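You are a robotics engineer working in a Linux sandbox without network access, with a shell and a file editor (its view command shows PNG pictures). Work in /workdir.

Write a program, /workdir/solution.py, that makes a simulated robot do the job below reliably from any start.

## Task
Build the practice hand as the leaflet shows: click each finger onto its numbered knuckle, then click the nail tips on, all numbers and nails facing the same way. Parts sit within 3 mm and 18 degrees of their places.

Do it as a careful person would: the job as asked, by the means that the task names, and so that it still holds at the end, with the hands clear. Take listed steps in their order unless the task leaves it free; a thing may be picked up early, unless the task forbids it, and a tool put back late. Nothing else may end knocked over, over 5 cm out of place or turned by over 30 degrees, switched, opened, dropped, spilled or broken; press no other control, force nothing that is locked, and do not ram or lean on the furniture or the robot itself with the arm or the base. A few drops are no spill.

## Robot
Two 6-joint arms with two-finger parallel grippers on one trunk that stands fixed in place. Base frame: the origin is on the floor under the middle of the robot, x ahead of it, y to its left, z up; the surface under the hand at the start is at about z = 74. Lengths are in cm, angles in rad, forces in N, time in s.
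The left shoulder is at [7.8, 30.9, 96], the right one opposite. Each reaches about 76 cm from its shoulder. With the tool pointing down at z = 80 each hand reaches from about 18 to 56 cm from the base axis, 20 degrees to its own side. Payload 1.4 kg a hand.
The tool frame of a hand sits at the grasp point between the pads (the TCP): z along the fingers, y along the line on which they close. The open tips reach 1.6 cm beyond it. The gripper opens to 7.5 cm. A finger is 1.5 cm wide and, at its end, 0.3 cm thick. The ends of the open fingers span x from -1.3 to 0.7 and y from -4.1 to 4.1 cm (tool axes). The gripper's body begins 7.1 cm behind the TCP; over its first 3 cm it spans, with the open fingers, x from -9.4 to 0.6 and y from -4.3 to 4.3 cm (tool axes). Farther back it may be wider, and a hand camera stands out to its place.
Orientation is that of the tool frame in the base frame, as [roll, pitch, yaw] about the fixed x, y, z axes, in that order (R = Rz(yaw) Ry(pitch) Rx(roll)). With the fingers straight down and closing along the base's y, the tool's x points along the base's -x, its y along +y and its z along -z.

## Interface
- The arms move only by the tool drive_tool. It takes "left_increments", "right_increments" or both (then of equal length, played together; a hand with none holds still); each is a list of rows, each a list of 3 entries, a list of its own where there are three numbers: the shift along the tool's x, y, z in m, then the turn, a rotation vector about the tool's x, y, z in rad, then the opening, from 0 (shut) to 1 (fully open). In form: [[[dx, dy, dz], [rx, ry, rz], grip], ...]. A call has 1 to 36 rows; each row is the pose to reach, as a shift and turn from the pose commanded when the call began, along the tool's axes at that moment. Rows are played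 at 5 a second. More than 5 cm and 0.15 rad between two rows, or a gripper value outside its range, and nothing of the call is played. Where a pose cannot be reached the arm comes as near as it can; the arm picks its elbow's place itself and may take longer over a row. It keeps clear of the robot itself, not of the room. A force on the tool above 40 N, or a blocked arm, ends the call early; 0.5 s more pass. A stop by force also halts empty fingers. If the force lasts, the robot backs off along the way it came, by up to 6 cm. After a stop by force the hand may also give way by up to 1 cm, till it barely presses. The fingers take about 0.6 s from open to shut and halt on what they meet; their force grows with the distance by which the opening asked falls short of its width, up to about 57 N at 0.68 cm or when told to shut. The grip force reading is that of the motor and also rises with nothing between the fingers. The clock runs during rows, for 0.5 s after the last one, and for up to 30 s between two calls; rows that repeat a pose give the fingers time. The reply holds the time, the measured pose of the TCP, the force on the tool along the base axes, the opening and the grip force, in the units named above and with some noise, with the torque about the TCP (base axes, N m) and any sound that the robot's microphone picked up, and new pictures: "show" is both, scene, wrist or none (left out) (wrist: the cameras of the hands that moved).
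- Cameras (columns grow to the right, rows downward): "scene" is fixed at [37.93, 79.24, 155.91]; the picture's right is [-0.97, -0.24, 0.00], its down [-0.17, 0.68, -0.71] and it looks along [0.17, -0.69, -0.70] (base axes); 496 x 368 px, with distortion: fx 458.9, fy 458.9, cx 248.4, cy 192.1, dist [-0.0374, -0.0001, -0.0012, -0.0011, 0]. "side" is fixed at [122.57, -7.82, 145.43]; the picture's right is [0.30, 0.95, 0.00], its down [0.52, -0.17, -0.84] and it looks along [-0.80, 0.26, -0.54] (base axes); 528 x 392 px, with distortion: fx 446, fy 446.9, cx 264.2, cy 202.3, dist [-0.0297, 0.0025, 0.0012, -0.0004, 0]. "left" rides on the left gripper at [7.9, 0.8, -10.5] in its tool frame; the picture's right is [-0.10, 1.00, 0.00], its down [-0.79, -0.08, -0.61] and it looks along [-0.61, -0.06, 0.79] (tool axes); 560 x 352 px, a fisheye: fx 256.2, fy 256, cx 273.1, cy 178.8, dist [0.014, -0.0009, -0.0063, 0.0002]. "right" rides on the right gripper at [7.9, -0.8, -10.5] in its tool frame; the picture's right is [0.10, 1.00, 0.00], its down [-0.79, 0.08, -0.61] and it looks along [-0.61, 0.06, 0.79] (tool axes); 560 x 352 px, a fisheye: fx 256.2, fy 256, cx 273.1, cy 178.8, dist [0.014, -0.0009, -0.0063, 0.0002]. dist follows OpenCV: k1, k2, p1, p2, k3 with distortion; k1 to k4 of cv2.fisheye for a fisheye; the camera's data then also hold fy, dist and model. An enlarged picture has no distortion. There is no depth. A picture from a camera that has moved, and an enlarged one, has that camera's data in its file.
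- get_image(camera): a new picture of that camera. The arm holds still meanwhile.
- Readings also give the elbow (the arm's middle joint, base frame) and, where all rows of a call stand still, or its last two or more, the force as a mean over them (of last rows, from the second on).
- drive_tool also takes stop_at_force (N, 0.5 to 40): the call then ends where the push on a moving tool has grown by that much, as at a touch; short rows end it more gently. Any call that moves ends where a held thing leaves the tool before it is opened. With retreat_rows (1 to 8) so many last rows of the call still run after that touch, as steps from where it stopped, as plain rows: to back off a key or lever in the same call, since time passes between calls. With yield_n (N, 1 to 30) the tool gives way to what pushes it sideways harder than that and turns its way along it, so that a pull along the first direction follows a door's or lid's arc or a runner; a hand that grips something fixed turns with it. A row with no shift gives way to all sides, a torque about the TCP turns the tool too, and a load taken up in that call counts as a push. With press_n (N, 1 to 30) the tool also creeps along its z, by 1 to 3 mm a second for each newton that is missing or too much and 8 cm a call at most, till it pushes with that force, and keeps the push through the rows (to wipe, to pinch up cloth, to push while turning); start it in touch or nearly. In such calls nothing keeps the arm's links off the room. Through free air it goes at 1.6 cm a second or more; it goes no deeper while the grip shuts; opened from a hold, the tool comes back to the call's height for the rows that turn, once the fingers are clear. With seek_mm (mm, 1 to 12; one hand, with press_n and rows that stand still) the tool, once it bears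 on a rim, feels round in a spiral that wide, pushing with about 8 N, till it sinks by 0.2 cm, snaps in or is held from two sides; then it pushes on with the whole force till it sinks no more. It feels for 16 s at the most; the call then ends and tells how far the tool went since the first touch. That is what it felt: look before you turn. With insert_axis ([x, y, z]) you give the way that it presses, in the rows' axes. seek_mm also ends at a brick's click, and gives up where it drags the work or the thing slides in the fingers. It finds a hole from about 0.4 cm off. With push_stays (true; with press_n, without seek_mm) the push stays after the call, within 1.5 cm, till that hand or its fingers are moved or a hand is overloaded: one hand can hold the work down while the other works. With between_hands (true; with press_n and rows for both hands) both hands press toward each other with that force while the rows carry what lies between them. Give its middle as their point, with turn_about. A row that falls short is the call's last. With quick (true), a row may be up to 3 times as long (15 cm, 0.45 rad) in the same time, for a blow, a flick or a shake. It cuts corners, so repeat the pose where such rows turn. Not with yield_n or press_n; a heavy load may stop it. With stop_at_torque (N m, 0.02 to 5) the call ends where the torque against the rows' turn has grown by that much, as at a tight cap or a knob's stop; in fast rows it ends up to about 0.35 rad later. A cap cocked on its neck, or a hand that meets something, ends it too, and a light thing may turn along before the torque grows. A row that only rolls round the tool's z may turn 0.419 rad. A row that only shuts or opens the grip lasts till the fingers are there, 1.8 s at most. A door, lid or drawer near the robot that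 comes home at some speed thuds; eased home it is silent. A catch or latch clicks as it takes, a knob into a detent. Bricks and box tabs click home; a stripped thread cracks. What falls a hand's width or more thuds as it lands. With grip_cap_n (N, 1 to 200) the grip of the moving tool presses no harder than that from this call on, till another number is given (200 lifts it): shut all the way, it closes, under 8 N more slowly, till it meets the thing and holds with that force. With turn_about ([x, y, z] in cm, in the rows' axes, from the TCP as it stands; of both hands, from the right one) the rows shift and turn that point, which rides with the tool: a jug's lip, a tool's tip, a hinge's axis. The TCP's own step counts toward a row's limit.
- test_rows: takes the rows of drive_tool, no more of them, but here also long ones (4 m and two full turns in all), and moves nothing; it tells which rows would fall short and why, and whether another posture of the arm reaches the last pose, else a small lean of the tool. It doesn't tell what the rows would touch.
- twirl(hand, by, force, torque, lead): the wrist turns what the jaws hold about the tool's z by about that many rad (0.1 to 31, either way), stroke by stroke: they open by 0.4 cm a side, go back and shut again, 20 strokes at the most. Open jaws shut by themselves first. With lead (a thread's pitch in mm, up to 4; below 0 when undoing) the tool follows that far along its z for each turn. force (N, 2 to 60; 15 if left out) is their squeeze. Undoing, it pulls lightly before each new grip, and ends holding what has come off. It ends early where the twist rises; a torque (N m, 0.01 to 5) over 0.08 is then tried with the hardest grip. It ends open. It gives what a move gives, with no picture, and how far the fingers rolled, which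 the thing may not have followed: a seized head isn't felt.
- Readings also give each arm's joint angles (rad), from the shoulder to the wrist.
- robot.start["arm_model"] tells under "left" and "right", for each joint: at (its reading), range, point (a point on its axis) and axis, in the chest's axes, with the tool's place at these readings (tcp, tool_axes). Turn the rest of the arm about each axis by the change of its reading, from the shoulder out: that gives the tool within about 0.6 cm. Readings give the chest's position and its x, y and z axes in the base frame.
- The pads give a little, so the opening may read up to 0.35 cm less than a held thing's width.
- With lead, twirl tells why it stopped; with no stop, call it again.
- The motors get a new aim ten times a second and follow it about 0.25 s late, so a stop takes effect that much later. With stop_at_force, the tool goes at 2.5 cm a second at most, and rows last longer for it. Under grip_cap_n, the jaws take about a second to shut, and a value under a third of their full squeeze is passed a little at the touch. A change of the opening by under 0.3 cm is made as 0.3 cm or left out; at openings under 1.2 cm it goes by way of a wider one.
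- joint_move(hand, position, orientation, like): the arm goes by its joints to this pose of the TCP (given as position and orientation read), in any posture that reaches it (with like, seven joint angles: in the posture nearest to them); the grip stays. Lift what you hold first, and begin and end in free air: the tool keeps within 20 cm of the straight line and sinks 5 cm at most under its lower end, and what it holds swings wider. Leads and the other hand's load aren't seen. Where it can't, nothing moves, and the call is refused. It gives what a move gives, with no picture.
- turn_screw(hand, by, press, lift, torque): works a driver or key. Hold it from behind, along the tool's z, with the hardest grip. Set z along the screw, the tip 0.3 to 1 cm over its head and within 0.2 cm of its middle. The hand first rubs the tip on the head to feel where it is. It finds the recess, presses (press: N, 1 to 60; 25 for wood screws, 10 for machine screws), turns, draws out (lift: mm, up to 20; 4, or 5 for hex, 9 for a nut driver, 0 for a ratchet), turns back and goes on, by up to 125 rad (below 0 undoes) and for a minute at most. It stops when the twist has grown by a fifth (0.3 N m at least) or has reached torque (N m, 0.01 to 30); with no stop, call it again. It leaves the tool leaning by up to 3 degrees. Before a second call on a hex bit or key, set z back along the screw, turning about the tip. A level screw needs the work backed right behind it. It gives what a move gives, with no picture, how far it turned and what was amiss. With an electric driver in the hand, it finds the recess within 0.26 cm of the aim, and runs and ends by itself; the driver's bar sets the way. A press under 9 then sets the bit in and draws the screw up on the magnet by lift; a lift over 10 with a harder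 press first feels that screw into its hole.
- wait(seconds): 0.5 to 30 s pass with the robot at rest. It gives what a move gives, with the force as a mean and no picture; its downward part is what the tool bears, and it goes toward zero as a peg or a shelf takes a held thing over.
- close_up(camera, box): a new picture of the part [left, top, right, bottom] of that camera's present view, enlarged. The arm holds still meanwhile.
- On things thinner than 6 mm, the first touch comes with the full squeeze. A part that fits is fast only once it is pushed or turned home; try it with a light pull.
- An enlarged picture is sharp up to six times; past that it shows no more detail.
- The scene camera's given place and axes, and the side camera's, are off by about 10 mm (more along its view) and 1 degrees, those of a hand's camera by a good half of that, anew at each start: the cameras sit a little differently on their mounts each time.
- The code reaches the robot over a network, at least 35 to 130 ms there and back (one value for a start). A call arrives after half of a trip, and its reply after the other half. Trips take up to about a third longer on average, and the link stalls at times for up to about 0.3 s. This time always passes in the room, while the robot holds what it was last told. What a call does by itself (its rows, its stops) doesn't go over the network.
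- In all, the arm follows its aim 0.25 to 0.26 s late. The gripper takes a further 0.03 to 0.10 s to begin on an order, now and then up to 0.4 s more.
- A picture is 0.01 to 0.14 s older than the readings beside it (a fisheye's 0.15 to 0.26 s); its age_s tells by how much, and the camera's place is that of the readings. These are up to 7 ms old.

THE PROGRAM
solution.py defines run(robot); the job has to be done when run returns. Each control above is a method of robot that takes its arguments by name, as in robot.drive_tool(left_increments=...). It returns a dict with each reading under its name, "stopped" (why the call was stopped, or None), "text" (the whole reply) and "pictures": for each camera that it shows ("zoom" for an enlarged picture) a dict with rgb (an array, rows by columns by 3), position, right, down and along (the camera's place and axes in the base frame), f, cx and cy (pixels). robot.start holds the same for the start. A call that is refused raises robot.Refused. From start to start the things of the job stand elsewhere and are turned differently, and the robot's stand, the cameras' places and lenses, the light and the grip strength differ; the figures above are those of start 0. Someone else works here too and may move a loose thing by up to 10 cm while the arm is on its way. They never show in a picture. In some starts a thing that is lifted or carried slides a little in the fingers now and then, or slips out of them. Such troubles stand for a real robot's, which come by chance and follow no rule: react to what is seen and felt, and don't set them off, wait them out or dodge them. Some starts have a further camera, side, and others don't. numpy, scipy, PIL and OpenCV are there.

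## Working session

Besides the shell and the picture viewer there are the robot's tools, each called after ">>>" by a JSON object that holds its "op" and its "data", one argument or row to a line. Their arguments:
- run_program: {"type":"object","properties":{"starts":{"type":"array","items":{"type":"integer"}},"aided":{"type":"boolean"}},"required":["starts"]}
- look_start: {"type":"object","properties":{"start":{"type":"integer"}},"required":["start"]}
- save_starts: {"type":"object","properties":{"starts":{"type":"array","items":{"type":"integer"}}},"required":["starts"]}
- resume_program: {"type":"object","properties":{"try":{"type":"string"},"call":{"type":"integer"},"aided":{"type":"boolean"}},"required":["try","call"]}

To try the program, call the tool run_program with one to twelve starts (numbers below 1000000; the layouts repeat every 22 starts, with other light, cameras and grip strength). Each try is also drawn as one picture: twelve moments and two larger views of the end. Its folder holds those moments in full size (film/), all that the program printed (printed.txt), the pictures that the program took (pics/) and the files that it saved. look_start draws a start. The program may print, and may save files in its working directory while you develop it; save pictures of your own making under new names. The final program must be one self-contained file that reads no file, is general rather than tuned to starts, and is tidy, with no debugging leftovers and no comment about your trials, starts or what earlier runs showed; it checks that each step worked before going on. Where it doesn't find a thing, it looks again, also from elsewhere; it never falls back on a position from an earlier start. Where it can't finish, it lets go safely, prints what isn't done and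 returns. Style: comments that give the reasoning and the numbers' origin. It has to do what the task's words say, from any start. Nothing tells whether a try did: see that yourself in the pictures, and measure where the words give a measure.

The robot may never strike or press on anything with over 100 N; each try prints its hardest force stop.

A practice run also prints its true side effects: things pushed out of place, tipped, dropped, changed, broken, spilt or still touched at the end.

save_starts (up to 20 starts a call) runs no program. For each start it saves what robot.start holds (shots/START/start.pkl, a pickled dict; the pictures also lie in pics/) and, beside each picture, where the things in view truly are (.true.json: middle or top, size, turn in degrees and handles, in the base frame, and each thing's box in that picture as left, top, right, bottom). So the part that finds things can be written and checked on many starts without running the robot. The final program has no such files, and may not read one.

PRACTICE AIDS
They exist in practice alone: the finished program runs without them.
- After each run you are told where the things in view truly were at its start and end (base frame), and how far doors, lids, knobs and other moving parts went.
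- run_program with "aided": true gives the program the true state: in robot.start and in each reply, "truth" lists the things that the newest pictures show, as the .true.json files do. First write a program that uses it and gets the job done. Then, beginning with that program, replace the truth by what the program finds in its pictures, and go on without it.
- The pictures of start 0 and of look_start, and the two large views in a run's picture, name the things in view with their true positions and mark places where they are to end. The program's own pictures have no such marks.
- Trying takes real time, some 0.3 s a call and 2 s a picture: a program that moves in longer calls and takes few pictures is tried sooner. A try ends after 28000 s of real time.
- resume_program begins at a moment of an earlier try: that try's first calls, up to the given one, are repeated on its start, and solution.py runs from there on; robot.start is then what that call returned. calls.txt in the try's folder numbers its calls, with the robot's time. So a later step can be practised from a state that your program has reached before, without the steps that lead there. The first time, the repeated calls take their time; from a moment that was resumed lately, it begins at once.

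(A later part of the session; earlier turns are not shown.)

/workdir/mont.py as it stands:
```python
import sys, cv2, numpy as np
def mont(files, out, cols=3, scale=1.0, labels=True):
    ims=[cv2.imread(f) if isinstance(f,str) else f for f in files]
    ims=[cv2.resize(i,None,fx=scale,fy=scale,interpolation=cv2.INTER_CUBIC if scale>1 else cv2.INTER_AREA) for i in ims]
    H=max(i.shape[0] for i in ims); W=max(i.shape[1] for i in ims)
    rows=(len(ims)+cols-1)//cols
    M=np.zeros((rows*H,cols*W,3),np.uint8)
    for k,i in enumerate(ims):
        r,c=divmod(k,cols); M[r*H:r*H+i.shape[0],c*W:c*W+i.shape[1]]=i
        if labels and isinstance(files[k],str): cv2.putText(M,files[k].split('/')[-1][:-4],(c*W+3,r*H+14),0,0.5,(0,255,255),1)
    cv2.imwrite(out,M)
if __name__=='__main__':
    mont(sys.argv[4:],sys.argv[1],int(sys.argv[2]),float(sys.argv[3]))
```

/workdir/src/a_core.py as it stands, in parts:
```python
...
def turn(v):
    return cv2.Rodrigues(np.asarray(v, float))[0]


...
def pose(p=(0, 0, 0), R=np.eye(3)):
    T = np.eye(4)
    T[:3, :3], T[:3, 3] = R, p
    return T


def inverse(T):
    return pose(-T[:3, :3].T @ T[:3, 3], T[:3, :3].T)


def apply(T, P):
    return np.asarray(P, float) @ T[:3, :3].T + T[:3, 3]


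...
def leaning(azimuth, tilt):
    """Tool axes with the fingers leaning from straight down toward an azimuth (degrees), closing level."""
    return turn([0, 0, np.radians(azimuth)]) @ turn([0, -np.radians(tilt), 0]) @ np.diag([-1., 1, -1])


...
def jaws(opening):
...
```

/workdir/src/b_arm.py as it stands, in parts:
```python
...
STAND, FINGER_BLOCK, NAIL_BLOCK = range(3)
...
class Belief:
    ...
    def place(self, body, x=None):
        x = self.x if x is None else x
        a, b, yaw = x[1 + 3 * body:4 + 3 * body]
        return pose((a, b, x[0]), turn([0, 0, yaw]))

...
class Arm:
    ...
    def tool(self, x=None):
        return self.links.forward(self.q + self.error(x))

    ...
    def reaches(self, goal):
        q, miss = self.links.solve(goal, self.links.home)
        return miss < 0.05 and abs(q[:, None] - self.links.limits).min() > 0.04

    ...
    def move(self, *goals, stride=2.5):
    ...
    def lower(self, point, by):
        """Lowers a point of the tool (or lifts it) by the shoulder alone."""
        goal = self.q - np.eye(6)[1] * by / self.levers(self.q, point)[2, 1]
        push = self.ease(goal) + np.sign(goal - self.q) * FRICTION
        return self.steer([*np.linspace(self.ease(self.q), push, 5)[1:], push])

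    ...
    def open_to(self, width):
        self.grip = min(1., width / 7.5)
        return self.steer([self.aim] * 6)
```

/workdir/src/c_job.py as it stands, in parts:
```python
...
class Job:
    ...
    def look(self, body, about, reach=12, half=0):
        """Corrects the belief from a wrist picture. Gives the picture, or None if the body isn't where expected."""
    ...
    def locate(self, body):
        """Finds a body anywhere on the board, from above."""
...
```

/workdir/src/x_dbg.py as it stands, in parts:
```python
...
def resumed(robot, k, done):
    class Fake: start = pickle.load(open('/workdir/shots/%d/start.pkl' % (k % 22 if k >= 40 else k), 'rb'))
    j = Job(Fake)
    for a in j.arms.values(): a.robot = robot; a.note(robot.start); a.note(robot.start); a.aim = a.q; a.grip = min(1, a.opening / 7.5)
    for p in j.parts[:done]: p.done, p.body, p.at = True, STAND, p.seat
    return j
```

```bash
cd /workdir; R=runs/022_start6; python3 mont.py pics/a.png 3 1 $R/v161_look.jpg $R/v165_hold.jpg $R/v170_hold.jpg $R/v184_hold.jpg $R/v194_hold.jpg $R/v158_look.jpg; grep -n "GRASPS = " -A5 src/c_job.py | head -3; for s in 1 9; do sed -n '/PICK blue/,/ON blue/p' runs/021_start$s/log.txt | grep "picked"; done; for d in runs/022*; do sed -n '/PICK blue/,/ON blue/p' $d/log.txt | grep "picked\|hold" | head -2 | cut -c16-170; done
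```

```text
9:FINGER_GRASPS = [[('left', 5, 45, .7, 2.9)],
10-                 [('left', -20, 42, .6, 3.7)],
11-                 [('left', -58, 42, .9, 4.7), ('left', -48, 42, .9, 5.0)],
 293.5  471  14 picked True left 1.61 [0.91 0.03 1.97]
 310.9  500  13 picked True left 1.64 [1.03 0.02 1.98]
 picked True left 1.59 [0.98 0.03 1.92]
      hold 0.63 0.71 [ 0.03 -0.02  0.02] [-0.4  0.8] loose [ 0.06 -0.13 -0.06] [0.5 1.5] BASE [-2.89 -0.38  1.81] [-0.4  0.8  0. ]
 picked True left 1.6 [0.85 0.01 1.93]
      hold 0.53 0.69 [ 0.06 -0.08  0.01] [-0.2  1.5] loose [ 0.03 -0.16 -0.03] [0.1 3.3] BASE [-2.92 -0.4   1.63] [0.3 3.6 0.2]
 picked True left 1.58 [0.94 0.03 2.03]
      hold 0.47 0.63 [ 0.04 -0.05  0.06] [-0.4  1.5] loose [ 0.01 -0.12  0.03] [-0.8  3.2] BASE [-3.15 -0.61  1.84] [-0.9  3.2  0.2]
 picked True left 1.58 [0.92 0.04 1.95]
      hold 0.64 0.70 [ 0.01 -0.07 -0.01] [-0.   1.3] loose [ 0.02 -0.14 -0.04] [-0.   1.6] BASE [-2.93 -0.21  1.63] [-0.2  1.3  0. ]
 picked True left 1.6 [0.94 0.04 1.84]
      hold 0.62 0.67 [ 0.02 -0.02  0.05] [-0.5  1.1] loose [ 0.   -0.04  0.05] [-1.3  1.4] BASE [-2.76 -0.14  1.82] [-0.4  1.4  0.3]
 picked True left 1.6 [0.92 0.02 1.96]
      hold 0.69 0.71 [ 0.02 -0.03  0.03] [-0.2  1.1] loose [ 0.03 -0.09  0.  ] [-0.3  1.4] BASE [-2.97 -0.29  1.79] [-0.1  1.2  0.4]
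 picked True left 1.59 [0.91 0.03 1.88]
      hold 0.65 0.69 [ 0.   -0.03  0.03] [-0.3  1.4] loose [-0.   -0.08  0.01] [-0.7  1.9] BASE [-2.98 -0.14  1.75] [-0.4  1.3  0.2]
 picked True left 1.6 [0.82 0.05 1.87]
      hold 0.65 0.66 [-0.   -0.05  0.02] [-0.2  1. ] loose [-0.   -0.09 -0.  ] [-0.4  1.3] BASE [-2.96 -0.44  2.33] [-0.2  0.5 -0.2]
 picked True left 1.58 [1.14 0.   2.03]
      hold 0.57 0.62 [ 0.02 -0.03  0.03] [-0.3  1. ] loose [ 0.02 -0.06  0.01] [-0.1  1.8] BASE [-2.98 -0.26  2.01] [-0.6  0.8  0.7]
 picked True left 1.63 [1.13 0.01 2.02]
      hold 0.59 0.71 [ 0.04 -0.07  0.04] [-0.3  1.6] loose [ 0.08 -0.24 -0.07] [0.8 2.4] BASE [-2.82 -0.5   1.9 ] [0.5 2.1 0.5]
```

View /workdir/pics/a.png

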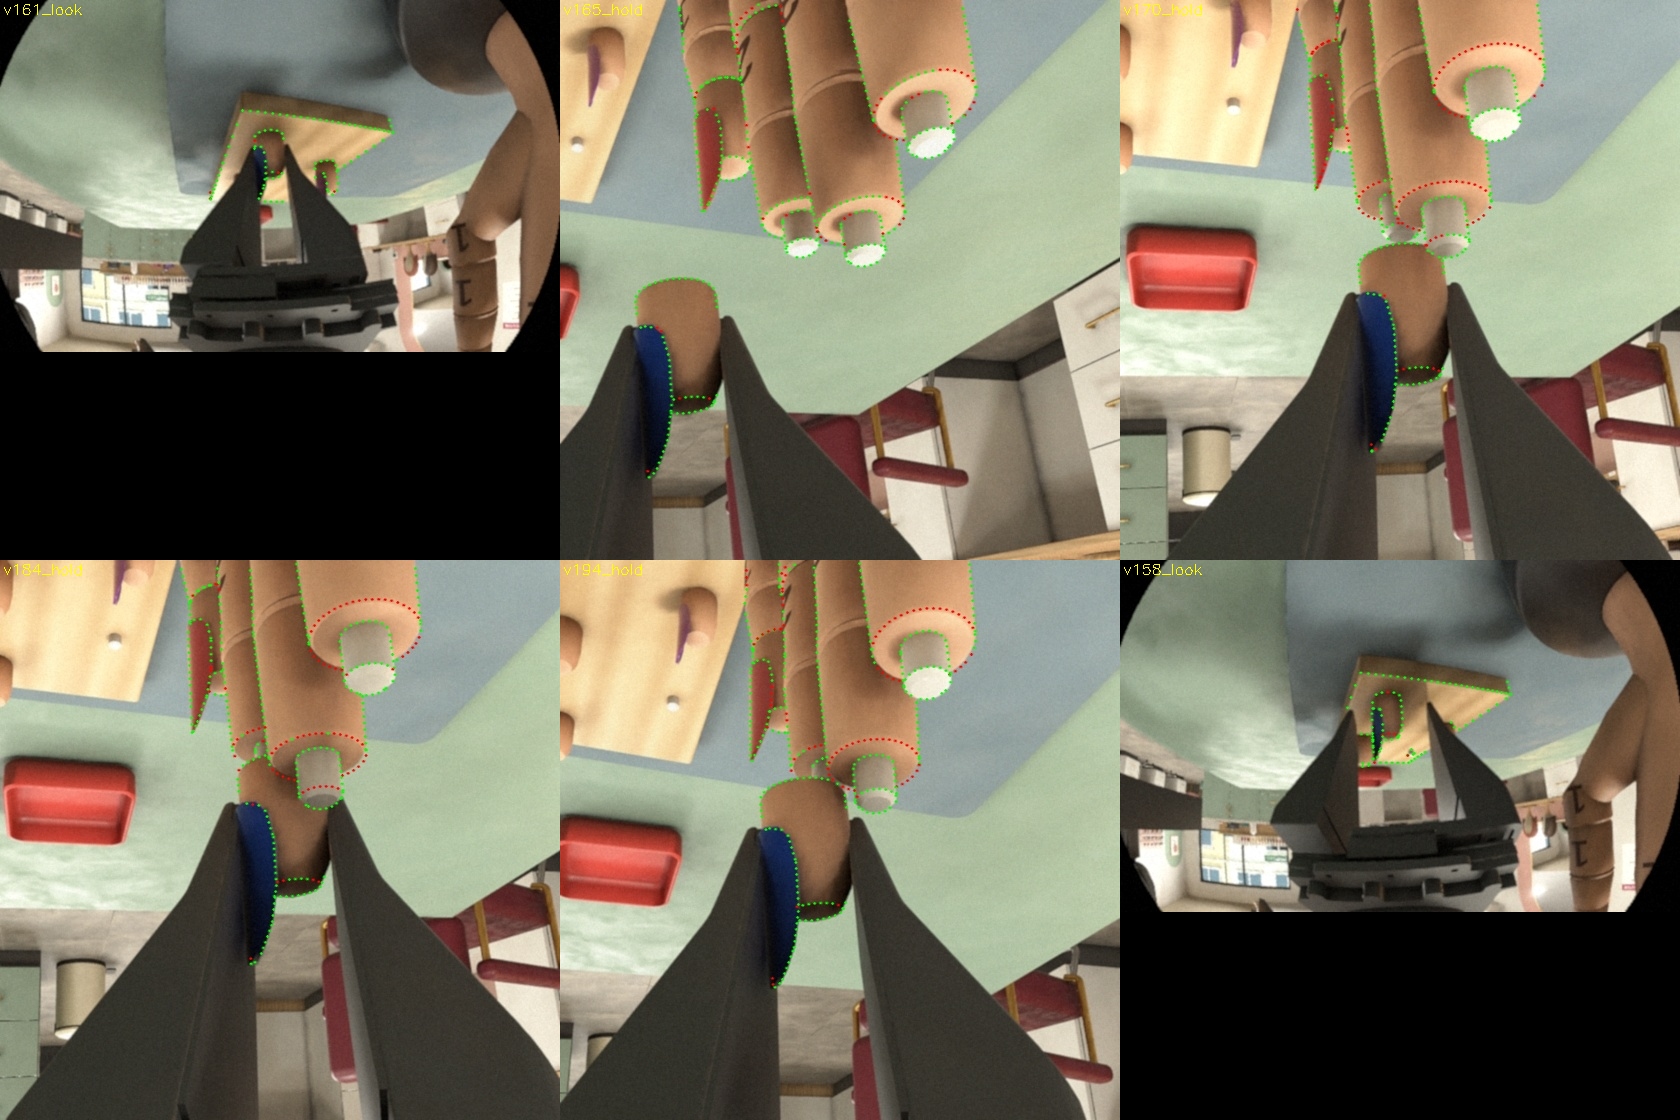

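```bash
cd /workdir; sed -n '/PICK ring/,$p' runs/022_start39/log.txt | cut -c16-190 | head -27; echo; sed -n '/PICK ring/,$p' runs/022_start27/log.txt | cut -c16-190 | head -40
```

```text
 PICK ring finger
 #107   move left 5 to [43.86 31.59 85.62] miss [-0.03 -0.14 -0.11] [0.2 0.2 0.1]
 #108  look 1 {'reach': 40} q 0.77 corr [ 0.08 -0.13  0.29] 
 #109   move left 2 to [43.85 31.62 81.4 ] miss [0.03 0.06 0.04] [-0.2 -0.1  0. ]
 #110  look 1 {} q 0.79 corr [0.02 0.03 0.03] 
    trim True 0 [0.05 0.09 0.07] -> [0.05 0.09 0.07] [[-5.0, 3.0], [-23.0, 19.0], [-13.0, 6.0]]
 #112  look 1 {} q 0.80 corr [-0.07 -0.01  0.02] 
 #113   move left 1 to [43.84 31.7  83.48] miss [-0.02  0.03  0.02] [-0.3  0.1  0. ]
 picked True left 1.62 [ 2.97 -0.    4.36]
 #114   move left 5 to [47.35  6.68 96.28] miss [ 0.06  0.28 -0.16] [-0.2  0.3 -0.4]
 #115  look 0 {'reach': 40} q 0.69 corr [-0.05 -0.1  -0.26] 
 #116  look 0 {'reach': 16, 'half': 85} q 0.66 corr [ 0.01 -0.1  -0.1 ] 
      hold 0.50 0.55 [0.04 0.07 0.06] [ 0.4 -0.3] loose [0.02 0.12 0.06] [ 0.7 -0.3] BASE [-2.94  0.2   1.73] [ 1.  -0.2 -0.3]
 #117   move left 2 to [50.32  6.66 96.01] miss [-0.15 -0.09  0.03] [0.  0.3 0. ]
 #118  look 0 {'reach': 16, 'half': 85} q 0.60 corr [0.15 0.16 0.01] 
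      hold 0.68 0.73 [0.03 0.05 0.05] [-0.2 -0.2] loose [0.01 0.09 0.11] [-2.2 -1.4] BASE [-0.03  0.07  2.02] [-0.3  0.3  0.3]
    trim True 4 [-0.03  0.07  0.82] -> [0.08 0.02 0.55] [[-5.0, 3.0], [-20.0, 19.0], [-17.0, 2.0]]
 #123    lower 0.85 base [0.04 0.06 1.01] [-1.3, -0.2, 1.2]
 #124    press 6.0 base [-0.19  0.43  0.07] [0.0, -0.9, 4.1]
 #125    press 15.0 base [-0.2   0.42  0.02] [-3.4, -0.2, 3.1]
 #126    press 21.0 base [-0.19  0.41  0.07] [-2.4, -0.1, 1.7]
 #127    press 27.0 base [-0.15  0.44  0.08] [-0.1, 0.3, 3.7]
 #128    press 31.0 base [-0.19  0.42  0.07] [-1.8, 0.0, 3.5]
 #129 STOPPED stopped in row 12 (left hand): the arm was blocked; the commanded pose is now the measured one
 #129    press 35.0 base [-0.33  0.23 -0.07] [-0.6, 1.0, 5.6]
 #131   move left 1 to [49.98  6.96 96.02] miss [ 0.14  0.04 -1.58] [ 0.5  1.3 -0.5]
 #132  look 0 {'reach': 16, 'half': 85} q 0.59 corr [ 0.04 -0.04  0.04] 

 PICK ring finger
 #137   move left 5 to [50.87 54.68 85.38] miss [0.1  0.01 0.18] [-0.7  0.5  0.4]
 #138  look 1 {'reach': 40} q 0.80 corr [ 0.08  0.04 -0.07] 
 #139   move left 2 to [50.79 54.64 81.17] miss [ 0.13  0.11 -0.51] [0.  0.1 0.3]
 #140  look 1 {} q 0.81 corr [0.08 0.26 0.53] 
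    trim True 1 [0.23 0.36 0.02] -> [-0.01  0.16  0.12] [[-6.0, 7.0], [-10.0, 22.0], [-30.0, 4.0]]
 #142  look 1 {} q 0.81 corr [-0.19 -0.05 -0.43] 
    trim False 8 [-0.21  0.11 -0.31] -> [-0.01 -0.05 -0.25] [[-6.0, 6.0], [-15.0, 22.0], [-30.0, 2.0]]
 #152  look 1 {} q 0.78 corr [ 0.11 -0.2  -0.09] 
 #153   move left 1 to [50.85 54.49 82.93] miss [0.15 0.13 0.08] [-0.3  0.1  0.4]
 picked True left 1.62 [ 2.96 -0.08  3.87]
 #154   move left 5 to [53.25 29.43 95.73] miss [0.13 0.27 0.04] [-0.3 -0.4 -0.1]
 #155  look 0 {'reach': 40} q 0.74 corr [-0.01 -0.05  0.09] 
 #156  look 0 {'reach': 16, 'half': 85} q 0.66 corr [-0.03 -0.02 -0.03] 
      hold 0.52 0.59 [0.02 0.06 0.09] [-0.1 -0.5] loose [-0.03  0.12  0.18] [-2.6 -1.9] BASE [-2.88  0.26  2.39] [-0.3 -0.9  0.2]
 #157   move left 2 to [56.28 29.21 95.44] miss [-0.11  0.16  0.05] [-0.   0.5 -0.2]
 #158  look 0 {'reach': 16, 'half': 85} q 0.62 corr [0.06 0.   0.02] 
      hold 0.69 0.76 [0.01 0.06 0.1 ] [-0.2 -0.4] loose [-0.01  0.09  0.16] [-2.3 -1.8] BASE [-0.11  0.17  2.07] [0.1 0.6 0.4]
    trim False 8 [-0.1   0.17  0.87] -> [0.51 0.31 0.46] [[-6.0, 18.0], [-27.0, 21.0], [-26.0, 7.0]]
 #167  look 0 {'reach': 16, 'half': 85} q 0.60 corr [-0.02  0.08 -0.01] 
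      hold 0.64 0.75 [0.   0.05 0.1 ] [-0.2 -0.4] loose [-0.01  0.08  0.15] [-2.5 -1.8] BASE [0.46 0.42 1.7 ] [ 0.5 -3.1  0.2]
 #168   move left 1 to [56.32 28.97 95.4 ] miss [ 0.37  0.35 -0.08] [-0.9  0.5  0.6]
    trim False 8 [0.42 0.42 0.72] -> [0.94 0.23 1.02] [[-6.0, 25.0], [-14.0, 21.0], [-26.0, 11.0]]
 #177  look 0 {'reach': 16, 'half': 85} q 0.41 corr [0. 0. 0.] FAIL
 #178   move left 1 to [56.32 28.97 95.4 ] miss [ 0.61 -0.06  0.02] [-1.5  0.6  1.4]
    trim False 8 [0.72 0.07 0.83] -> [1.46 1.06 1.18] [[-6.0, 29.0], [-27.0, 21.0], [-26.0, 19.0]]
 #187    lower 1.48 base [1.89 1.32 1.77] [-0.5, 0.7, 1.3]
 #188    press 6.0 base [1.92 2.1  0.63] [5.0, 2.5, 3.5]
 #190   move left 1 to [58.43 31.03 95.4 ] miss [-0.01 -0.75  0.03] [0.4 0.3 1. ]
 #191  look 0 {'reach': 16, 'half': 85} q 0.61 corr [ 0.11  0.   -0.03] 
      hold 0.83 0.82 [ 0.01 -0.01  0.01] [-0.  0.] loose [-0.03  0.04  0.04] [0.5 0.6] BASE [2.14 1.45 2.01] [ 0.4  0.  -1.4]
    trim False 8 [2.19 1.36 0.81] -> [1.32 0.77 0.85] [[-6.0, 24.0], [-20.0, 21.0], [-26.0, 12.0]]
 #200  look 0 {'reach': 16, 'half': 85} q 0.60 corr [-0.06  0.1   0.03] 
      hold 0.83 0.79 [ 0.02 -0.01  0.03] [ 0.1 -0.1] loose [-0.1   0.14  0.1 ] [2.4 1.9] BASE [1.23 0.93 2.1 ] [ 9.6 -6.8 -3.4]
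 #201   move left 1 to [56.19 28.92 95.35] miss [ 0.6  -0.02  0.04] [-1.5  0.5  2. ]
    trim False 8 [0.74 0.12 0.85] -> [1.49 1.15 1.18] [[-6.0, 27.0], [-12.0, 21.0], [-26.0, 12.0]]
 #210  look 0 {'reach': 16, 'half': 85} q 0.61 corr [-0.02 -0.    0.02] 
      hold 0.82 0.80 [ 0.01 -0.    0.02] [-0. -0.] loose [-0.1   0.13  0.1 ] [1.8 1.6] BASE [1.42 1.21 2.39] [ 13.1 -11.5   0.2]
 #211   move left 1 to [56.18 28.91 95.36] miss [ 0.6  -0.03 -0.03] [-1.4  0.5  1.4]
    trim False 8 [0.72 0.09 0.77] -> [1.53 1.25 1.19] [[-6.0, 31.0], [-23.0, 21.0], [-26.0, 23.0]]
```

```bash
cd /workdir; cat dev/clear2.py; cat dev/lay.py | head -30; cat dev/dry.py
```

```text
__name__='x'
exec(open('/workdir/dev/clear.py').read()); exec(open('/workdir/dev/lay.py').read())
LY=[layout(k) for k in range(22)]; order=np.argsort([T[1,3] for T in LY])
s=start(0); K={h:Links(s['arm_model'][h],s['chest position']) for h in('left','right')}
def margin(h,T,F=0):
    k=K[h]; q,e=k.solve(T,k.home)
    if e>.05: return -1
    if F: q=q+k.forward(q,True)[1][2]*-F/100/[80,80,80,10,10,10]
    return min((q-k.limits[:,0]).min(),(k.limits[:,1]-q).min(),q[2]-.3)
def show(st,i,side,az,tilt,ahead,h):
    O=obst(st,i); dst=KNUCKLES[i]+[0,0,LENGTHS[i]*(st=='n')]; top=LENGTHS[i] if st=='f' else 1.6; src=np.r_[(FINGER_PEGS if st=='f' else NAIL_PEGS)[i],1.4]
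    G=grasp(az,tilt,ahead,h); w=2*(FINGER_RADII[i][0] if st=='f' else .82); up=1.5 if st=='f' else 1.1
    c0=clearance(apply(pose(dst)@G,grip_pts(w-.1)),O); c1=clearance(apply(pose(dst)@G,grip_pts(w+.3)),O)
    P=grip_pts(w-.1); c2=min(clearance(apply(pose(dst+[-x,0,up])@G,P),O) for x in(0,.4,.8,1.2))
    tips=apply(G,grip_pts(w)); u=np.array([np.cos(np.radians(az)),np.sin(np.radians(az)),0]); lo=tips[tips[:,2]<top]
    c=''
    for k in order:
        a=margin(side,LY[k]@pose(src)@G); b=min(margin(side,LY[k]@pose(dst+[0,0,5])@G),margin(side,LY[k]@pose(dst)@G)); f=margin(side,LY[k]@pose(dst)@G,30)
        c+='p' if a<=.04 else 's' if b<=.04 else 'f' if f<0 else '#'
    print(f'{st}{i} {side:5s} az{az:4d} t{tilt} a{ahead:.1f} h{h:.1f}  shut {c0:5.2f} open {c1:5.2f} path {c2:5.2f} grip {grip_len(tilt,ahead,h,top):.2f} low {tips[:,2].min():.2f} far {(lo@u).max():.2f} ',c)
import sys
for l in sys.stdin:
    if l.strip(): a=l.split(); show(a[0][0],int(a[0][1]),a[1],int(a[2]),int(a[3]),float(a[4]),float(a[5]))
exec(open('/workdir/src/old_a_core.py').read())
import pickle,json,glob
np.set_printoptions(precision=2, suppress=True, linewidth=220)
def layout(k):
    for f in glob.glob(f'/workdir/shots/{k}/pics/*.true.json'):
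        for t in json.load(open(f))['things']:
            if t['name']=='practice hand stand':
                R=turn([0,0,np.radians(t['yaw']+90)]); return pose(np.r_[t['centre'][:2],t['foot_top_z'][0]]+R@[0,.75,0],R)
def start(k): return pickle.load(open(f'/workdir/shots/{k}/start.pkl','rb'))
def grasp(az,tilt,ahead,h): return pose([-ahead*np.cos(np.radians(az)),-ahead*np.sin(np.radians(az)),h],leaning(az,tilt))
import sys
exec(open('/workdir/dev/lay.py').read())
for f in ('a_core','b_arm','c_job'): exec(open(f'/workdir/src/{f}.py').read())
class Fake:
    def __init__(s,k):
        s.start=start(k); s.r={k:v for k,v in s.start.items()}; s.r['stopped']=None; s.r['text']='heard: snap'; s.t=0
        s.T={h:pose(s.r[h+'_position'],Rotation.from_euler('xyz',s.r[h+'_orientation']).as_matrix()) for h in('left','right')}
    def put(s,h,T):
        s.T[h]=T; s.r[h+'_position']=T[:3,3]; s.r[h+'_orientation']=Rotation.from_matrix(T[:3,:3]).as_euler('xyz'); return dict(s.r)
    def joint_move(s,hand,position,orientation,like): return s.put(hand,s.T[hand])
    def drive_tool(s,**k):
        (n,rows),=k.items(); h=n.split('_')[0]; d,w,g=rows[-1]; s.t+=len(rows)*.2+.5
        s.r[h+'_gripper_width']=max(g*7.5,W[0]); return s.put(h,nudge(s.T[h],np.r_[np.array(d)*100,w]))
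W=[0]; BAD=[]; CUR=['']
Arm.calibrate=lambda s: np.eye(4)
_solve=Links.solve; _move=Arm.move
def move(s,*g,**k):
    worst=[0,None]
    def solve(l,goal,q):
        r=_solve(l,goal,q)
        if r[1]>worst[0]: worst[:]=r[1],goal[:3,3],r[0]
        return r
    Links.solve=solve; r=_move(s,*g,**k); Links.solve=_solve
    if worst[0]>.2: BAD.append('%s %s miss %.1f at %s q %s'%(CUR[0],s.side,*worst))
    return r
Arm.move=move
def one(k,dx):
    K=pose([dx,0,0])@layout(k); R=Fake(k); j=Job(R); del BAD[:]; sides=[]
    def locate(body):
        j.use(j.arms['left']); j.rise(); j.arm.move(pose(OVERVIEWS[0][0],leaning(*OVERVIEWS[0][1:])))
        j.belief.guess(body,(*apply(K,[(0,0,0),(-3.5,19,0),(-3.5,-20,0)][body])[:2],np.arctan2(K[1,0],K[0,0]))); j.found.add(body)
    j.locate=locate; j.look=lambda *a,**k:True; j.inspect=lambda:True; j.work_on=lambda p:True
    def click(p): j.arm.move(j.belief.place(STAND)@pose(p.seat)@inverse(j.hold)); return True
    j.click_home=click; Arm.trim=lambda *a,**k:True; Arm.lower=lambda *a:True
    pick=j.pick
    def p2(p): CUR[0]=p.name; W[0]=p.width-.15; r=pick(p); sides.append(j.arm.side[0]); return r
    j.pick=p2; j.build(); print(k,dx,K[:2,3],''.join(sides),'%.0fs'%R.t); [print('    ',b) for b in BAD]
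if __name__=='__main__':
    for k in range(22): one(k,float(sys.argv[1]))
```

```bash
cd /workdir; python3 mont.py pics/a.png 3 1 runs/022_start39/v118_hold.jpg runs/022_start39/v132_hold.jpg runs/022_start27/v158_hold.jpg runs/022_start27/v167_hold.jpg runs/022_start27/v177_look.jpg runs/022_start27/v152_look.jpg; for d in runs/021* runs/022*; do echo $(basename $d) $(sed -n '/PICK ring/,/ON ring/p' $d/log.txt | grep "picked\|press" | head -2 | cut -c16-170); done
```

```text
021_start1 picked True left 1.61 [ 3.06 -0.03 4.36] #138 press 6.0 base [0. 0.27 0.04] [0.0, -1.0, 0.9]
021_start9 picked True left 1.67 [ 2.94 -0.02 4.24] #129 press 6.0 base [0.1 0.2 0.11] [1.0, -0.1, 4.3]
022_start10 picked True left 1.62 [ 2.98 -0.03 4.34] #122 press 6.0 base [0.03 0.26 0.1 ] [4.6, 0.3, 4.8]
022_start11 picked True left 1.63 [ 2.85 -0.01 4.3 ] #121 press 6.0 base [0.05 0.12 0.12] [0.9, -0.3, 4.2]
022_start13 picked True left 1.66 [2.89 0.05 4.26] #128 press 6.0 base [0.05 0.19 0.14] [0.6, -1.3, 4.2]
022_start14 picked True left 1.6 [ 3.03 -0. 4.33] #119 press 6.0 base [0.03 0.26 0.08] [2.1, -0.1, 4.9]
022_start16 picked True left 1.68 [2.99 0.08 4.15] #135 press 6.0 base [-0.06 0.21 0.17] [-2.3, 0.5, 3.9]
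022_start18 picked True left 1.6 [2.95 0. 4.4 ] #123 press 6.0 base [-0.13 0.21 0.1 ] [0.7, -0.3, 4.2]
022_start20 picked True left 1.62 [ 2.98 -0.02 4.28] #124 press 6.0 base [-0.03 0.26 0.13] [3.8, 0.9, 5.3]
022_start22 picked True left 1.67 [ 3.1 -0.02 4.23] #142 press 6.0 base [0.04 0.09 0.54] [0.7, 1.3, 3.2]
022_start27 picked True left 1.62 [ 2.96 -0.08 3.87] #188 press 6.0 base [1.92 2.1 0.63] [5.0, 2.5, 3.5]
022_start34 picked True left 1.58 [ 2.93 -0. 4.25] #120 press 6.0 base [0.01 0.13 0.14] [2.4, -1.5, 3.6]
022_start39 picked True left 1.62 [ 2.97 -0. 4.36] #124 press 6.0 base [-0.19 0.43 0.07] [0.0, -0.9, 4.1]
022_start6 picked True left 1.67 [ 2.99 -0.02 4.18] #119 press 6.0 base [ 0.03 -0.05 0.57] [2.4, -1.1, 2.6]
```

View /workdir/pics/a.png

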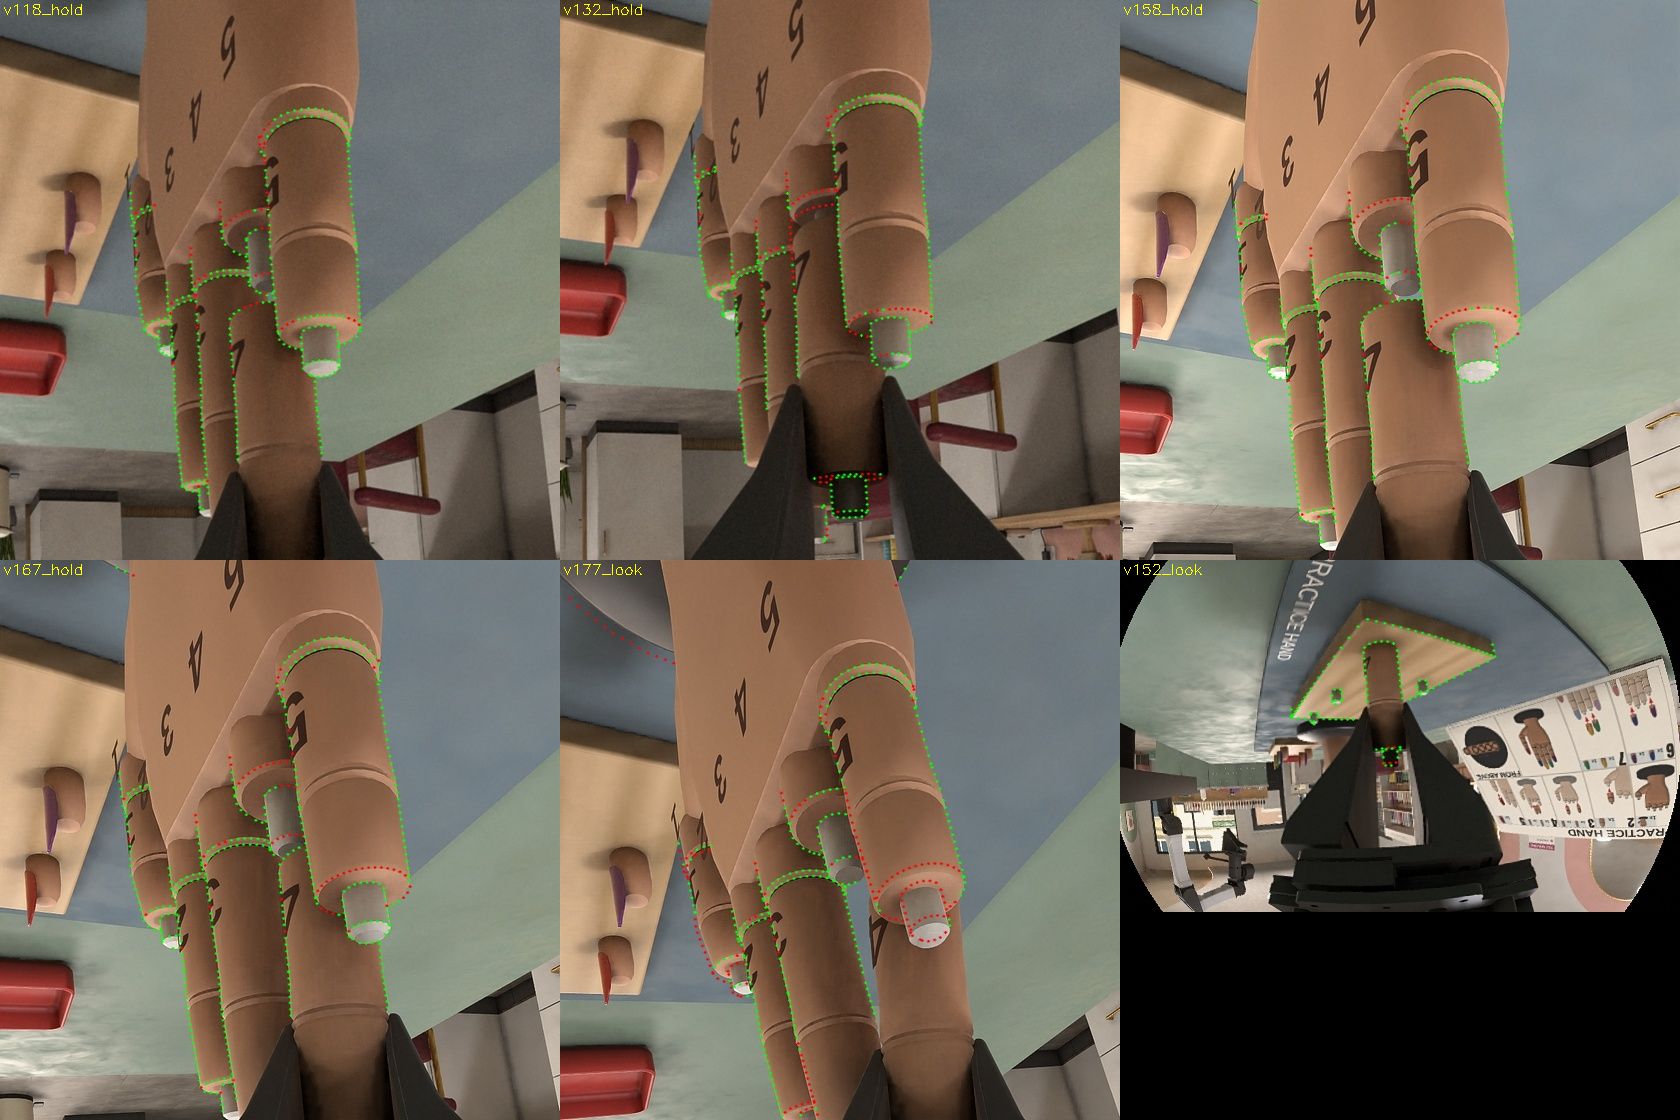

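```bash
cd /workdir; cat dev/clear.py | head -40; python3 dev/clear2.py <<'E'
f1 left -20 42 .6 3.7
f4 left -45 42 .7 3.2
f2 left -58 42 .9 4.7
f2 left -48 42 .9 5.0
f3 left -62 45 .9 5.1
f3 left -54 45 .9 5.1
n1 left -68 35 .3 2.1
n1 left -60 35 .3 2.1
n1 right 58 52 .9 1.9
n4 left -55 45 .9 1.9
n2 left -60 48 .9 1.9
n3 left -66 48 .9 1.9
n3 left -60 48 .9 1.9
E
```

```text
exec(open('/workdir/src/old_a_core.py').read())
import pickle,sys
np.set_printoptions(precision=2, suppress=True, linewidth=220)
# point samples of the gripper surface (tool frame)
def grip_pts(w):
    P=[]
    for s in jaws(w):
        V=s.corners[1:-1]
        for a,b in zip(V[:-1],V[1:]):
            for t in np.linspace(0,1,max(2,int(abs(a[0,2]-b[0,2])/.1))):
                r=a*(1-t)+b*t
                for k in range(4): P+= [r[k]*(1-u)+r[(k+1)%4]*u for u in np.linspace(0,1,16 if k%2 else 5)]
    return np.array(P)
def obst(stage,i):
    # list of (x,y,[(r,z)...]) obstacles when part (stage,i) goes on
    O=[]; order=[0,1,4,2,3]; done=order[:order.index(i)]
    for k in range(5):
        x,y,z=KNUCKLES[k]; prof=[(KNUCKLE_RADII[k],z)]
        has_f= stage=='n' or k in done
        if k==i:
            if stage=='n': prof+=[(FINGER_RADII[k][2],z+.57*LENGTHS[k]),(.85,z+.85*LENGTHS[k]),(.81,z+LENGTHS[k])]
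            O.append((x,y,prof,True)); continue
        if has_f:
            L=LENGTHS[k]; prof+=[(FINGER_RADII[k][2],z+.57*L),(.88,z+.8*L),(.84,z+L)]
            if stage=='n' and k in done: prof+=[(.82,z+L+1.6),(.72,z+L+2.33)]; O+=[(x-.6,y+dy,[(.25,z+L+(3.7 if dy==0 else 3.2))],False) for dy in(-.45,0,.45)]
            else: prof+=[(.36,z+L+.8)]
        else: prof+=[(.425,z+1.2)]
        O.append((x,y,prof,False))
    return O
def clearance(P,O,dz=0):
    best=9
    for x,y,prof,own in O:
        if own: continue
        d=np.hypot(P[:,0]-x,P[:,1]-y)
        for r,z in prof:
            a,b=d-r,P[:,2]-z; c=np.where((a<0)&(b<0),np.maximum(a,b),np.hypot(np.maximum(a,0),np.maximum(b,0))); best=min(best,c.min())
    return best
def grip_len(tilt,ahead,h,top):
    t=np.radians(tilt); zs=np.linspace(0,top,200); up=zs-h
    x=-ahead*np.cos(t)-up*np.sin(t); z=ahead*np.sin(t)-up*np.cos(t)
f1 left  az -20 t42 a0.6 h3.7  shut  0.81 open  0.70 path  2.05 grip 2.90 low 2.04 far 0.80  ######################
f4 left  az -45 t42 a0.7 h3.2  shut  0.64 open  0.57 path  1.66 grip 2.32 low 1.54 far 0.69  ######################
f2 left  az -58 t42 a0.9 h4.7  shut  0.52 open  0.52 path  0.85 grip 2.64 low 3.04 far 0.50  #####################p
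f2 left  az -48 t42 a0.9 h5.0  shut  0.34 open  0.31 path  0.87 grip 2.34 low 3.34 far 0.50  ######################
f3 left  az -62 t45 a0.9 h5.1  shut  0.53 open  0.53 path  0.58 grip 1.76 low 3.47 far 0.48  #####################p
f3 left  az -54 t45 a0.9 h5.1  shut  0.39 open  0.38 path  0.43 grip 1.76 low 3.47 far 0.48  ######################
n1 left  az -68 t35 a0.3 h2.1  shut  0.34 open  0.38 path  0.75 grip 1.14 low 0.39 far 1.00  s####################s
n1 left  az -60 t35 a0.3 h2.1  shut  0.23 open  0.23 path  0.65 grip 1.14 low 0.39 far 1.00  ######################
n1 right az  58 t52 a0.9 h1.9  shut  0.42 open  0.41 path  0.88 grip 1.14 low 0.36 far 0.58  ##################ssss
n4 left  az -55 t45 a0.9 h1.9  shut  0.42 open  0.40 path  0.46 grip 1.06 low 0.27 far 0.48  ######################
n2 left  az -60 t48 a0.9 h1.9  shut  0.50 open  0.42 path  0.64 grip 1.09 low 0.31 far 0.52  ######################
n3 left  az -66 t48 a0.9 h1.9  shut  0.54 open  0.54 path  0.57 grip 1.09 low 0.31 far 0.52  #####################s
n3 left  az -60 t48 a0.9 h1.9  shut  0.40 open  0.42 path  0.50 grip 1.09 low 0.31 far 0.52  ######################
```

```bash
cd /workdir; cat > src/e12.py <<'E'

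def run(robot):
    j = Job(robot); j.arm = j.arms['right']; j.locate(STAND); j.locate(FINGER_BLOCK); arm = j.arm; B = FINGER_BLOCK
    arm.open_to(0)
    pts = np.concatenate([s.corners[1:-1].reshape(-1, 3) for s in jaws(0)])
    for az, tilt, roll in [(0, 0, 0), (0, 30, 0), (0, 50, 0), (0, -15, 0), (-60, -25, 0), (-90, -35, 0), (-90, -43, 0), (0, 0, 30), (0, 0, -45), (0, 0, 0)]:
        R = leaning(az, tilt) @ turn([np.radians(roll), 0, 0])
        g = lambda z: j.belief.place(B) @ pose((-9.5, 3, z), R)
        if not arm.reaches(g(2)): print(az, tilt, roll, 'no reach'); continue
        arm.move(g(7)); j.look(B, (0, 0, 2), reach=40); arm.move(g(2.6), stride=1); j.look(B, (0, 0, 2))
        for by in (1.8, .3):
            arm.lower(np.zeros(3), by); ok = j.look(B, (0, 0, 2)); j.look(B, (0, 0, 2))
            T = inverse(j.belief.place(B)) @ arm.tool()
            print(az, tilt, roll, bool(ok), 'tcp z %.2f' % T[2, 3], 'model low %.2f' % apply(T, pts)[:, 2].min(), 'zrow', T[2, :3], arm.opening)
        arm.move(g(7), stride=1)
E
cat src/a_core.py src/b_arm.py src/c_job.py src/x_dbg.py src/e12.py > solution.py
```

```text
(no output)
```

>>> {"op": "run_program", "data": {
  "starts": [14,34]
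}}

```text
start 14: the program ran to its end; ended at 144 s after 120 calls; force stops 0; side effects: none; picture: runs/023_start14/film.png
truly, at the start (base frame, cm): practice hand stand middle [47.0, 11.1, 82.5], turned -92.0 degrees; practice thumb middle [41.3, 31.0, 78.4], turned -92.0 degrees; red nail tip middle [45.5, -11.7, 78.0], turned -92.0 degrees; practice index finger middle [41.1, 24.0, 79.1], turned -92.0 degrees; blue nail tip middle [40.2, -1.0, 78.0], turned -92.0 degrees; practice middle finger middle [47.1, 34.3, 79.6], turned -92.0 degrees; yellow nail tip middle [39.8, -15.0, 78.0], turned -92.0 degrees; practice ring finger middle [41.6, 38.0, 79.3], turned -92.0 degrees; green nail tip middle [40.0, -8.0, 78.0], turned -92.0 degrees; practice little finger middle [46.8, 27.3, 78.6], turned -92.0 degrees; purple nail tip middle [45.7, -4.7, 78.0], turned -92.0 degrees; nail peg block middle [42.9, -8.1, 75.8], turned -92.0 degrees; finger peg block middle [44.1, 30.9, 76.0], turned -92.0 degrees; practice hand board middle [52.0, 11.6, 74.4], turned -92.0 degrees; scrap tray middle [43.5, -32.5, 75.2], turned -90.0 degrees
truly, at the end (base frame, cm): practice hand stand middle [47.0, 11.1, 82.5], turned -92.0 degrees; practice thumb middle [41.4, 31.1, 78.4], turned -94.0 degrees; red nail tip middle [45.5, -11.7, 78.0], turned -92.0 degrees; practice index finger middle [41.2, 24.1, 79.1], turned -92.0 degrees; blue nail tip middle [40.2, -1.0, 78.0], turned -92.0 degrees; practice middle finger middle [47.1, 34.4, 79.6], turned -92.0 degrees; yellow nail tip middle [39.8, -15.0, 78.0], turned -92.0 degrees; practice ring finger middle [42.6, 37.7, 79.5], turned -93.0 degrees; green nail tip middle [40.0, -8.0, 78.0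], turned -92.0 degrees; practice little finger middle [46.9, 27.4, 78.6], turned -92.0 degrees; purple nail tip middle [45.7, -4.7, 78.0], turned -92.0 degrees; finger peg block middle [44.2, 31.0, 76.0], turned -92.0 degrees; practice hand board middle [52.0, 11.6, 74.4], turned -92.0 degrees; scrap tray middle [43.5, -32.5, 75.2], turned -90.0 degrees; nail peg block middle [42.9, -8.1, 75.8], turned -92.0 degrees; practice hand leaflet middle [80.0, 31.0, 87.3], turned -90.0 degrees
0 0 0 False tcp z 1.13 model low -0.49 zrow [ 0.06 -0.01 -1.  ] 0.0
0 0 0 False tcp z 1.10 model low -0.52 zrow [ 0.05 -0.01 -1.  ] 0.0
0 30 0 False tcp z 1.04 model low -0.71 zrow [-0.45 -0.01 -0.89] 0.0
0 30 0 False tcp z 1.05 model low -0.70 zrow [-0.45 -0.01 -0.89] 0.0
0 50 0 True tcp z 0.92 model low -0.68 zrow [-0.73 -0.02 -0.68] 0.0
0 50 0 True tcp z 0.92 model low -0.68 zrow [-0.74 -0.01 -0.68] 0.0
0 -15 0 False tcp z 2.37 model low 0.73 zrow [ 0.28  0.01 -0.96] 0.0
0 -15 0 False tcp z 2.45 model low 0.81 zrow [ 0.29  0.02 -0.96] 0.0
-60 -25 0 True tcp z 5.15 model low 3.55 zrow [ 0.43 -0.02 -0.9 ] 0.0
-60 -25 0 True tcp z 5.18 model low 3.58 zrow [ 0.43 -0.02 -0.9 ] 0.0
-90 -35 0 True tcp z 1.35 model low -0.17 zrow [ 0.58 -0.06 -0.81] 0.0
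-90 -35 0 True tcp z 1.38 model low -0.14 zrow [ 0.58 -0.06 -0.81] 0.0
-90 -43 0 True tcp z 3.06 model low 1.69 zrow [ 0.71 -0.02 -0.7 ] 0.0
-90 -43 0 True tcp z 3.11 model low 1.73 zrow [ 0.71 -0.02 -0.7 ] 0.0
0 0 30 False tcp z 4.34 model low 2.83 zrow [-0.07 -0.56 -0.83] 0.0
0 0 30 False tcp z 4.38 model low 2.87 zrow [-0.07 -0.56 -0.82] 0.0
0 0 -45 False tcp z 3.38 model low 2.15 zrow [ 0.01  0.76 -0.65] 0.0
0 0 -45 False tcp z 3.53 model low 2.32 zrow [ 0.01  0.77 -0.64] 0.0
0 0 0 False tcp z 2.20 model low 0.60 zrow [ 0.01  0.   -1.  ] 0.0
0 0 0 False tcp z 1.81 model low 0.20 zrow [ 0.03 -0.   -1.  ] 0.0

start 34: the program ran to its end; ended at 137 s after 120 calls; force stops 0; side effects: none; picture: runs/023_start34/film.png
truly, at the start (base frame, cm): practice hand stand middle [47.3, 8.2, 82.5], turned -89.0 degrees; practice thumb middle [40.8, 27.9, 78.4], turned -89.0 degrees; red nail tip middle [46.7, -14.6, 78.0], turned -89.0 degrees; practice index finger middle [40.9, 20.9, 79.1], turned -89.0 degrees; blue nail tip middle [41.0, -4.1, 78.0], turned -89.0 degrees; practice middle finger middle [46.4, 31.4, 79.6], turned -89.0 degrees; yellow nail tip middle [41.1, -18.1, 78.0], turned -89.0 degrees; practice ring finger middle [40.7, 34.9, 79.3], turned -89.0 degrees; green nail tip middle [41.1, -11.1, 78.0], turned -89.0 degrees; practice little finger middle [46.4, 24.4, 78.6], turned -89.0 degrees; purple nail tip middle [46.7, -7.6, 78.0], turned -89.0 degrees; scrap tray middle [43.5, -32.5, 75.2], turned -90.0 degrees; nail peg block middle [43.9, -11.1, 75.8], turned -89.0 degrees; finger peg block middle [43.6, 27.9, 76.0], turned -89.0 degrees
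truly, at the end (base frame, cm): practice hand stand middle [47.3, 8.2, 82.5], turned -90.0 degrees; practice thumb middle [40.9, 28.0, 78.4], turned -90.0 degrees; red nail tip middle [46.7, -14.5, 78.0], turned -90.0 degrees; practice index finger middle [40.9, 20.9, 79.1], turned -88.0 degrees; blue nail tip middle [41.0, -4.1, 78.0], turned -90.0 degrees; practice middle finger middle [46.4, 31.5, 79.6], turned -89.0 degrees; yellow nail tip middle [41.1, -18.1, 78.0], turned -90.0 degrees; practice ring finger middle [42.1, 34.9, 79.4], turned -83.0 degrees; green nail tip middle [41.1, -11.1, 78.0], turned -90.0 degrees; practice little finger middle [46.4, 24.5, 78.6], turned -89.0 degrees; purple nail tip middle [46.6, -7.5, 78.0], turned -89.0 degrees; finger peg block middle [43.6, 28.0, 76.0], turned -90.0 degrees; practice hand board middle [52.3, 9.0, 74.4], turned -90.0 degrees; dryer service board middle [52.0, 40.2, 50.4], turned -90.0 degrees; scrap tray middle [43.5, -32.5, 75.2], turned -90.0 degrees; nail peg block middle [43.9, -11.1, 75.8], turned -90.0 degrees
0 0 0 False tcp z 1.06 model low -0.56 zrow [ 0.06 -0.   -1.  ] 0.0
0 0 0 False tcp z 1.01 model low -0.61 zrow [ 0.05 -0.   -1.  ] 0.0
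0 30 0 True tcp z 1.05 model low -0.69 zrow [-0.45 -0.   -0.89] 0.0
0 30 0 False tcp z 1.04 model low -0.70 zrow [-0.44 -0.   -0.9 ] 0.0
0 50 0 True tcp z 0.93 model low -0.68 zrow [-0.72 -0.01 -0.69] 0.0
0 50 0 True tcp z 0.93 model low -0.67 zrow [-0.73 -0.01 -0.69] 0.0
0 -15 0 False tcp z 2.47 model low 0.83 zrow [ 0.28  0.01 -0.96] 0.0
0 -15 0 False tcp z 2.53 model low 0.89 zrow [ 0.29  0.01 -0.96] 0.0
-60 -25 0 True tcp z 5.01 model low 3.42 zrow [ 0.44 -0.03 -0.9 ] 0.0
-60 -25 0 True tcp z 5.05 model low 3.45 zrow [ 0.45 -0.03 -0.89] 0.0
-90 -35 0 True tcp z 1.47 model low -0.04 zrow [ 0.59 -0.05 -0.8 ] 0.0
-90 -35 0 True tcp z 1.52 model low 0.01 zrow [ 0.6  -0.06 -0.8 ] 0.0
-90 -43 0 True tcp z 2.84 model low 1.45 zrow [ 0.7  -0.01 -0.72] 0.0
-90 -43 0 True tcp z 2.90 model low 1.51 zrow [ 0.7  -0.02 -0.71] 0.0
0 0 30 False tcp z 4.14 model low 2.58 zrow [-0.12 -0.55 -0.83] 0.0
0 0 30 False tcp z 4.04 model low 2.48 zrow [-0.13 -0.54 -0.83] 0.0
0 0 -45 False tcp z 2.76 model low 1.52 zrow [ 0.02  0.75 -0.66] 0.0
0 0 -45 False tcp z 2.83 model low 1.60 zrow [ 0.02  0.75 -0.66] 0.0
0 0 0 False tcp z 0.93 model low -0.69 zrow [ 0.07  0.   -1.  ] 0.0
0 0 0 False tcp z 0.94 model low -0.68 zrow [ 0.08  0.   -1.  ] 0.0
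```

```bash
cd /workdir; grep -B1 "PICK red" runs/022_start14/log.txt | cut -c1-100; sed -n 128,131p runs/022_start14/calls.txt | cut -c1-120; cat > src/e12.py <<'E'

def run(robot):
    j = resumed(robot, 14, 5); j.locate(STAND); j.locate(FINGER_BLOCK); arm = j.arm; B = FINGER_BLOCK
    arm.open_to(0)
    pts = np.concatenate([s.corners[1:-1].reshape(-1, 3) for s in jaws(0)])
    for az, tilt, roll in [(0, 30, 0), (0, 0, 0), (45, 0, 0), (90, 0, 0), (90, -15, 0), (90, -25, 0), (90, -35, 0), (90, 0, 0), (45, 0, 0), (0, 0, -25), (0, 0, -40), (0, 10, 0)]:
        R = leaning(az, tilt) @ turn([np.radians(roll), 0, 0])
        g = lambda z: j.belief.place(B) @ pose((0, 2, z + 1.4), R)
        if not arm.reaches(g(2)): print(az, tilt, roll, 'no reach'); continue
        arm.move(g(5)); j.look(B, (0, 0, 2), reach=40); arm.move(g(2.6), stride=1); j.look(B, (0, 0, 2))
        arm.lower(np.zeros(3), 1.6); ok = j.look(B, (0, 0, 2)); j.look(B, (0, 0, 2))
        T = inverse(j.belief.place(B) @ pose((0, 0, 1.4))) @ arm.tool()
        print(az, tilt, roll, bool(ok), 'tcp', T[:3, 3], 'model low %.2f' % apply(T, pts)[:, 2].min(), 'zrow', T[2, :3])
        arm.move(g(5), stride=1)
E
cat src/a_core.py src/b_arm.py src/c_job.py src/x_dbg.py src/e12.py > solution.py
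```

```text
 214.0  327  10 #124   move left 2 to [42.18 13.53 97.76] miss [ 0.12 -0.09  0.14] [-0.4 -0.4  0.3]
 214.0  327  10 PICK red nail tip
128 226.6 s drive_tool
129 226.7 s get_image
130 229.1 s drive_tool
131 229.2 s get_image
```

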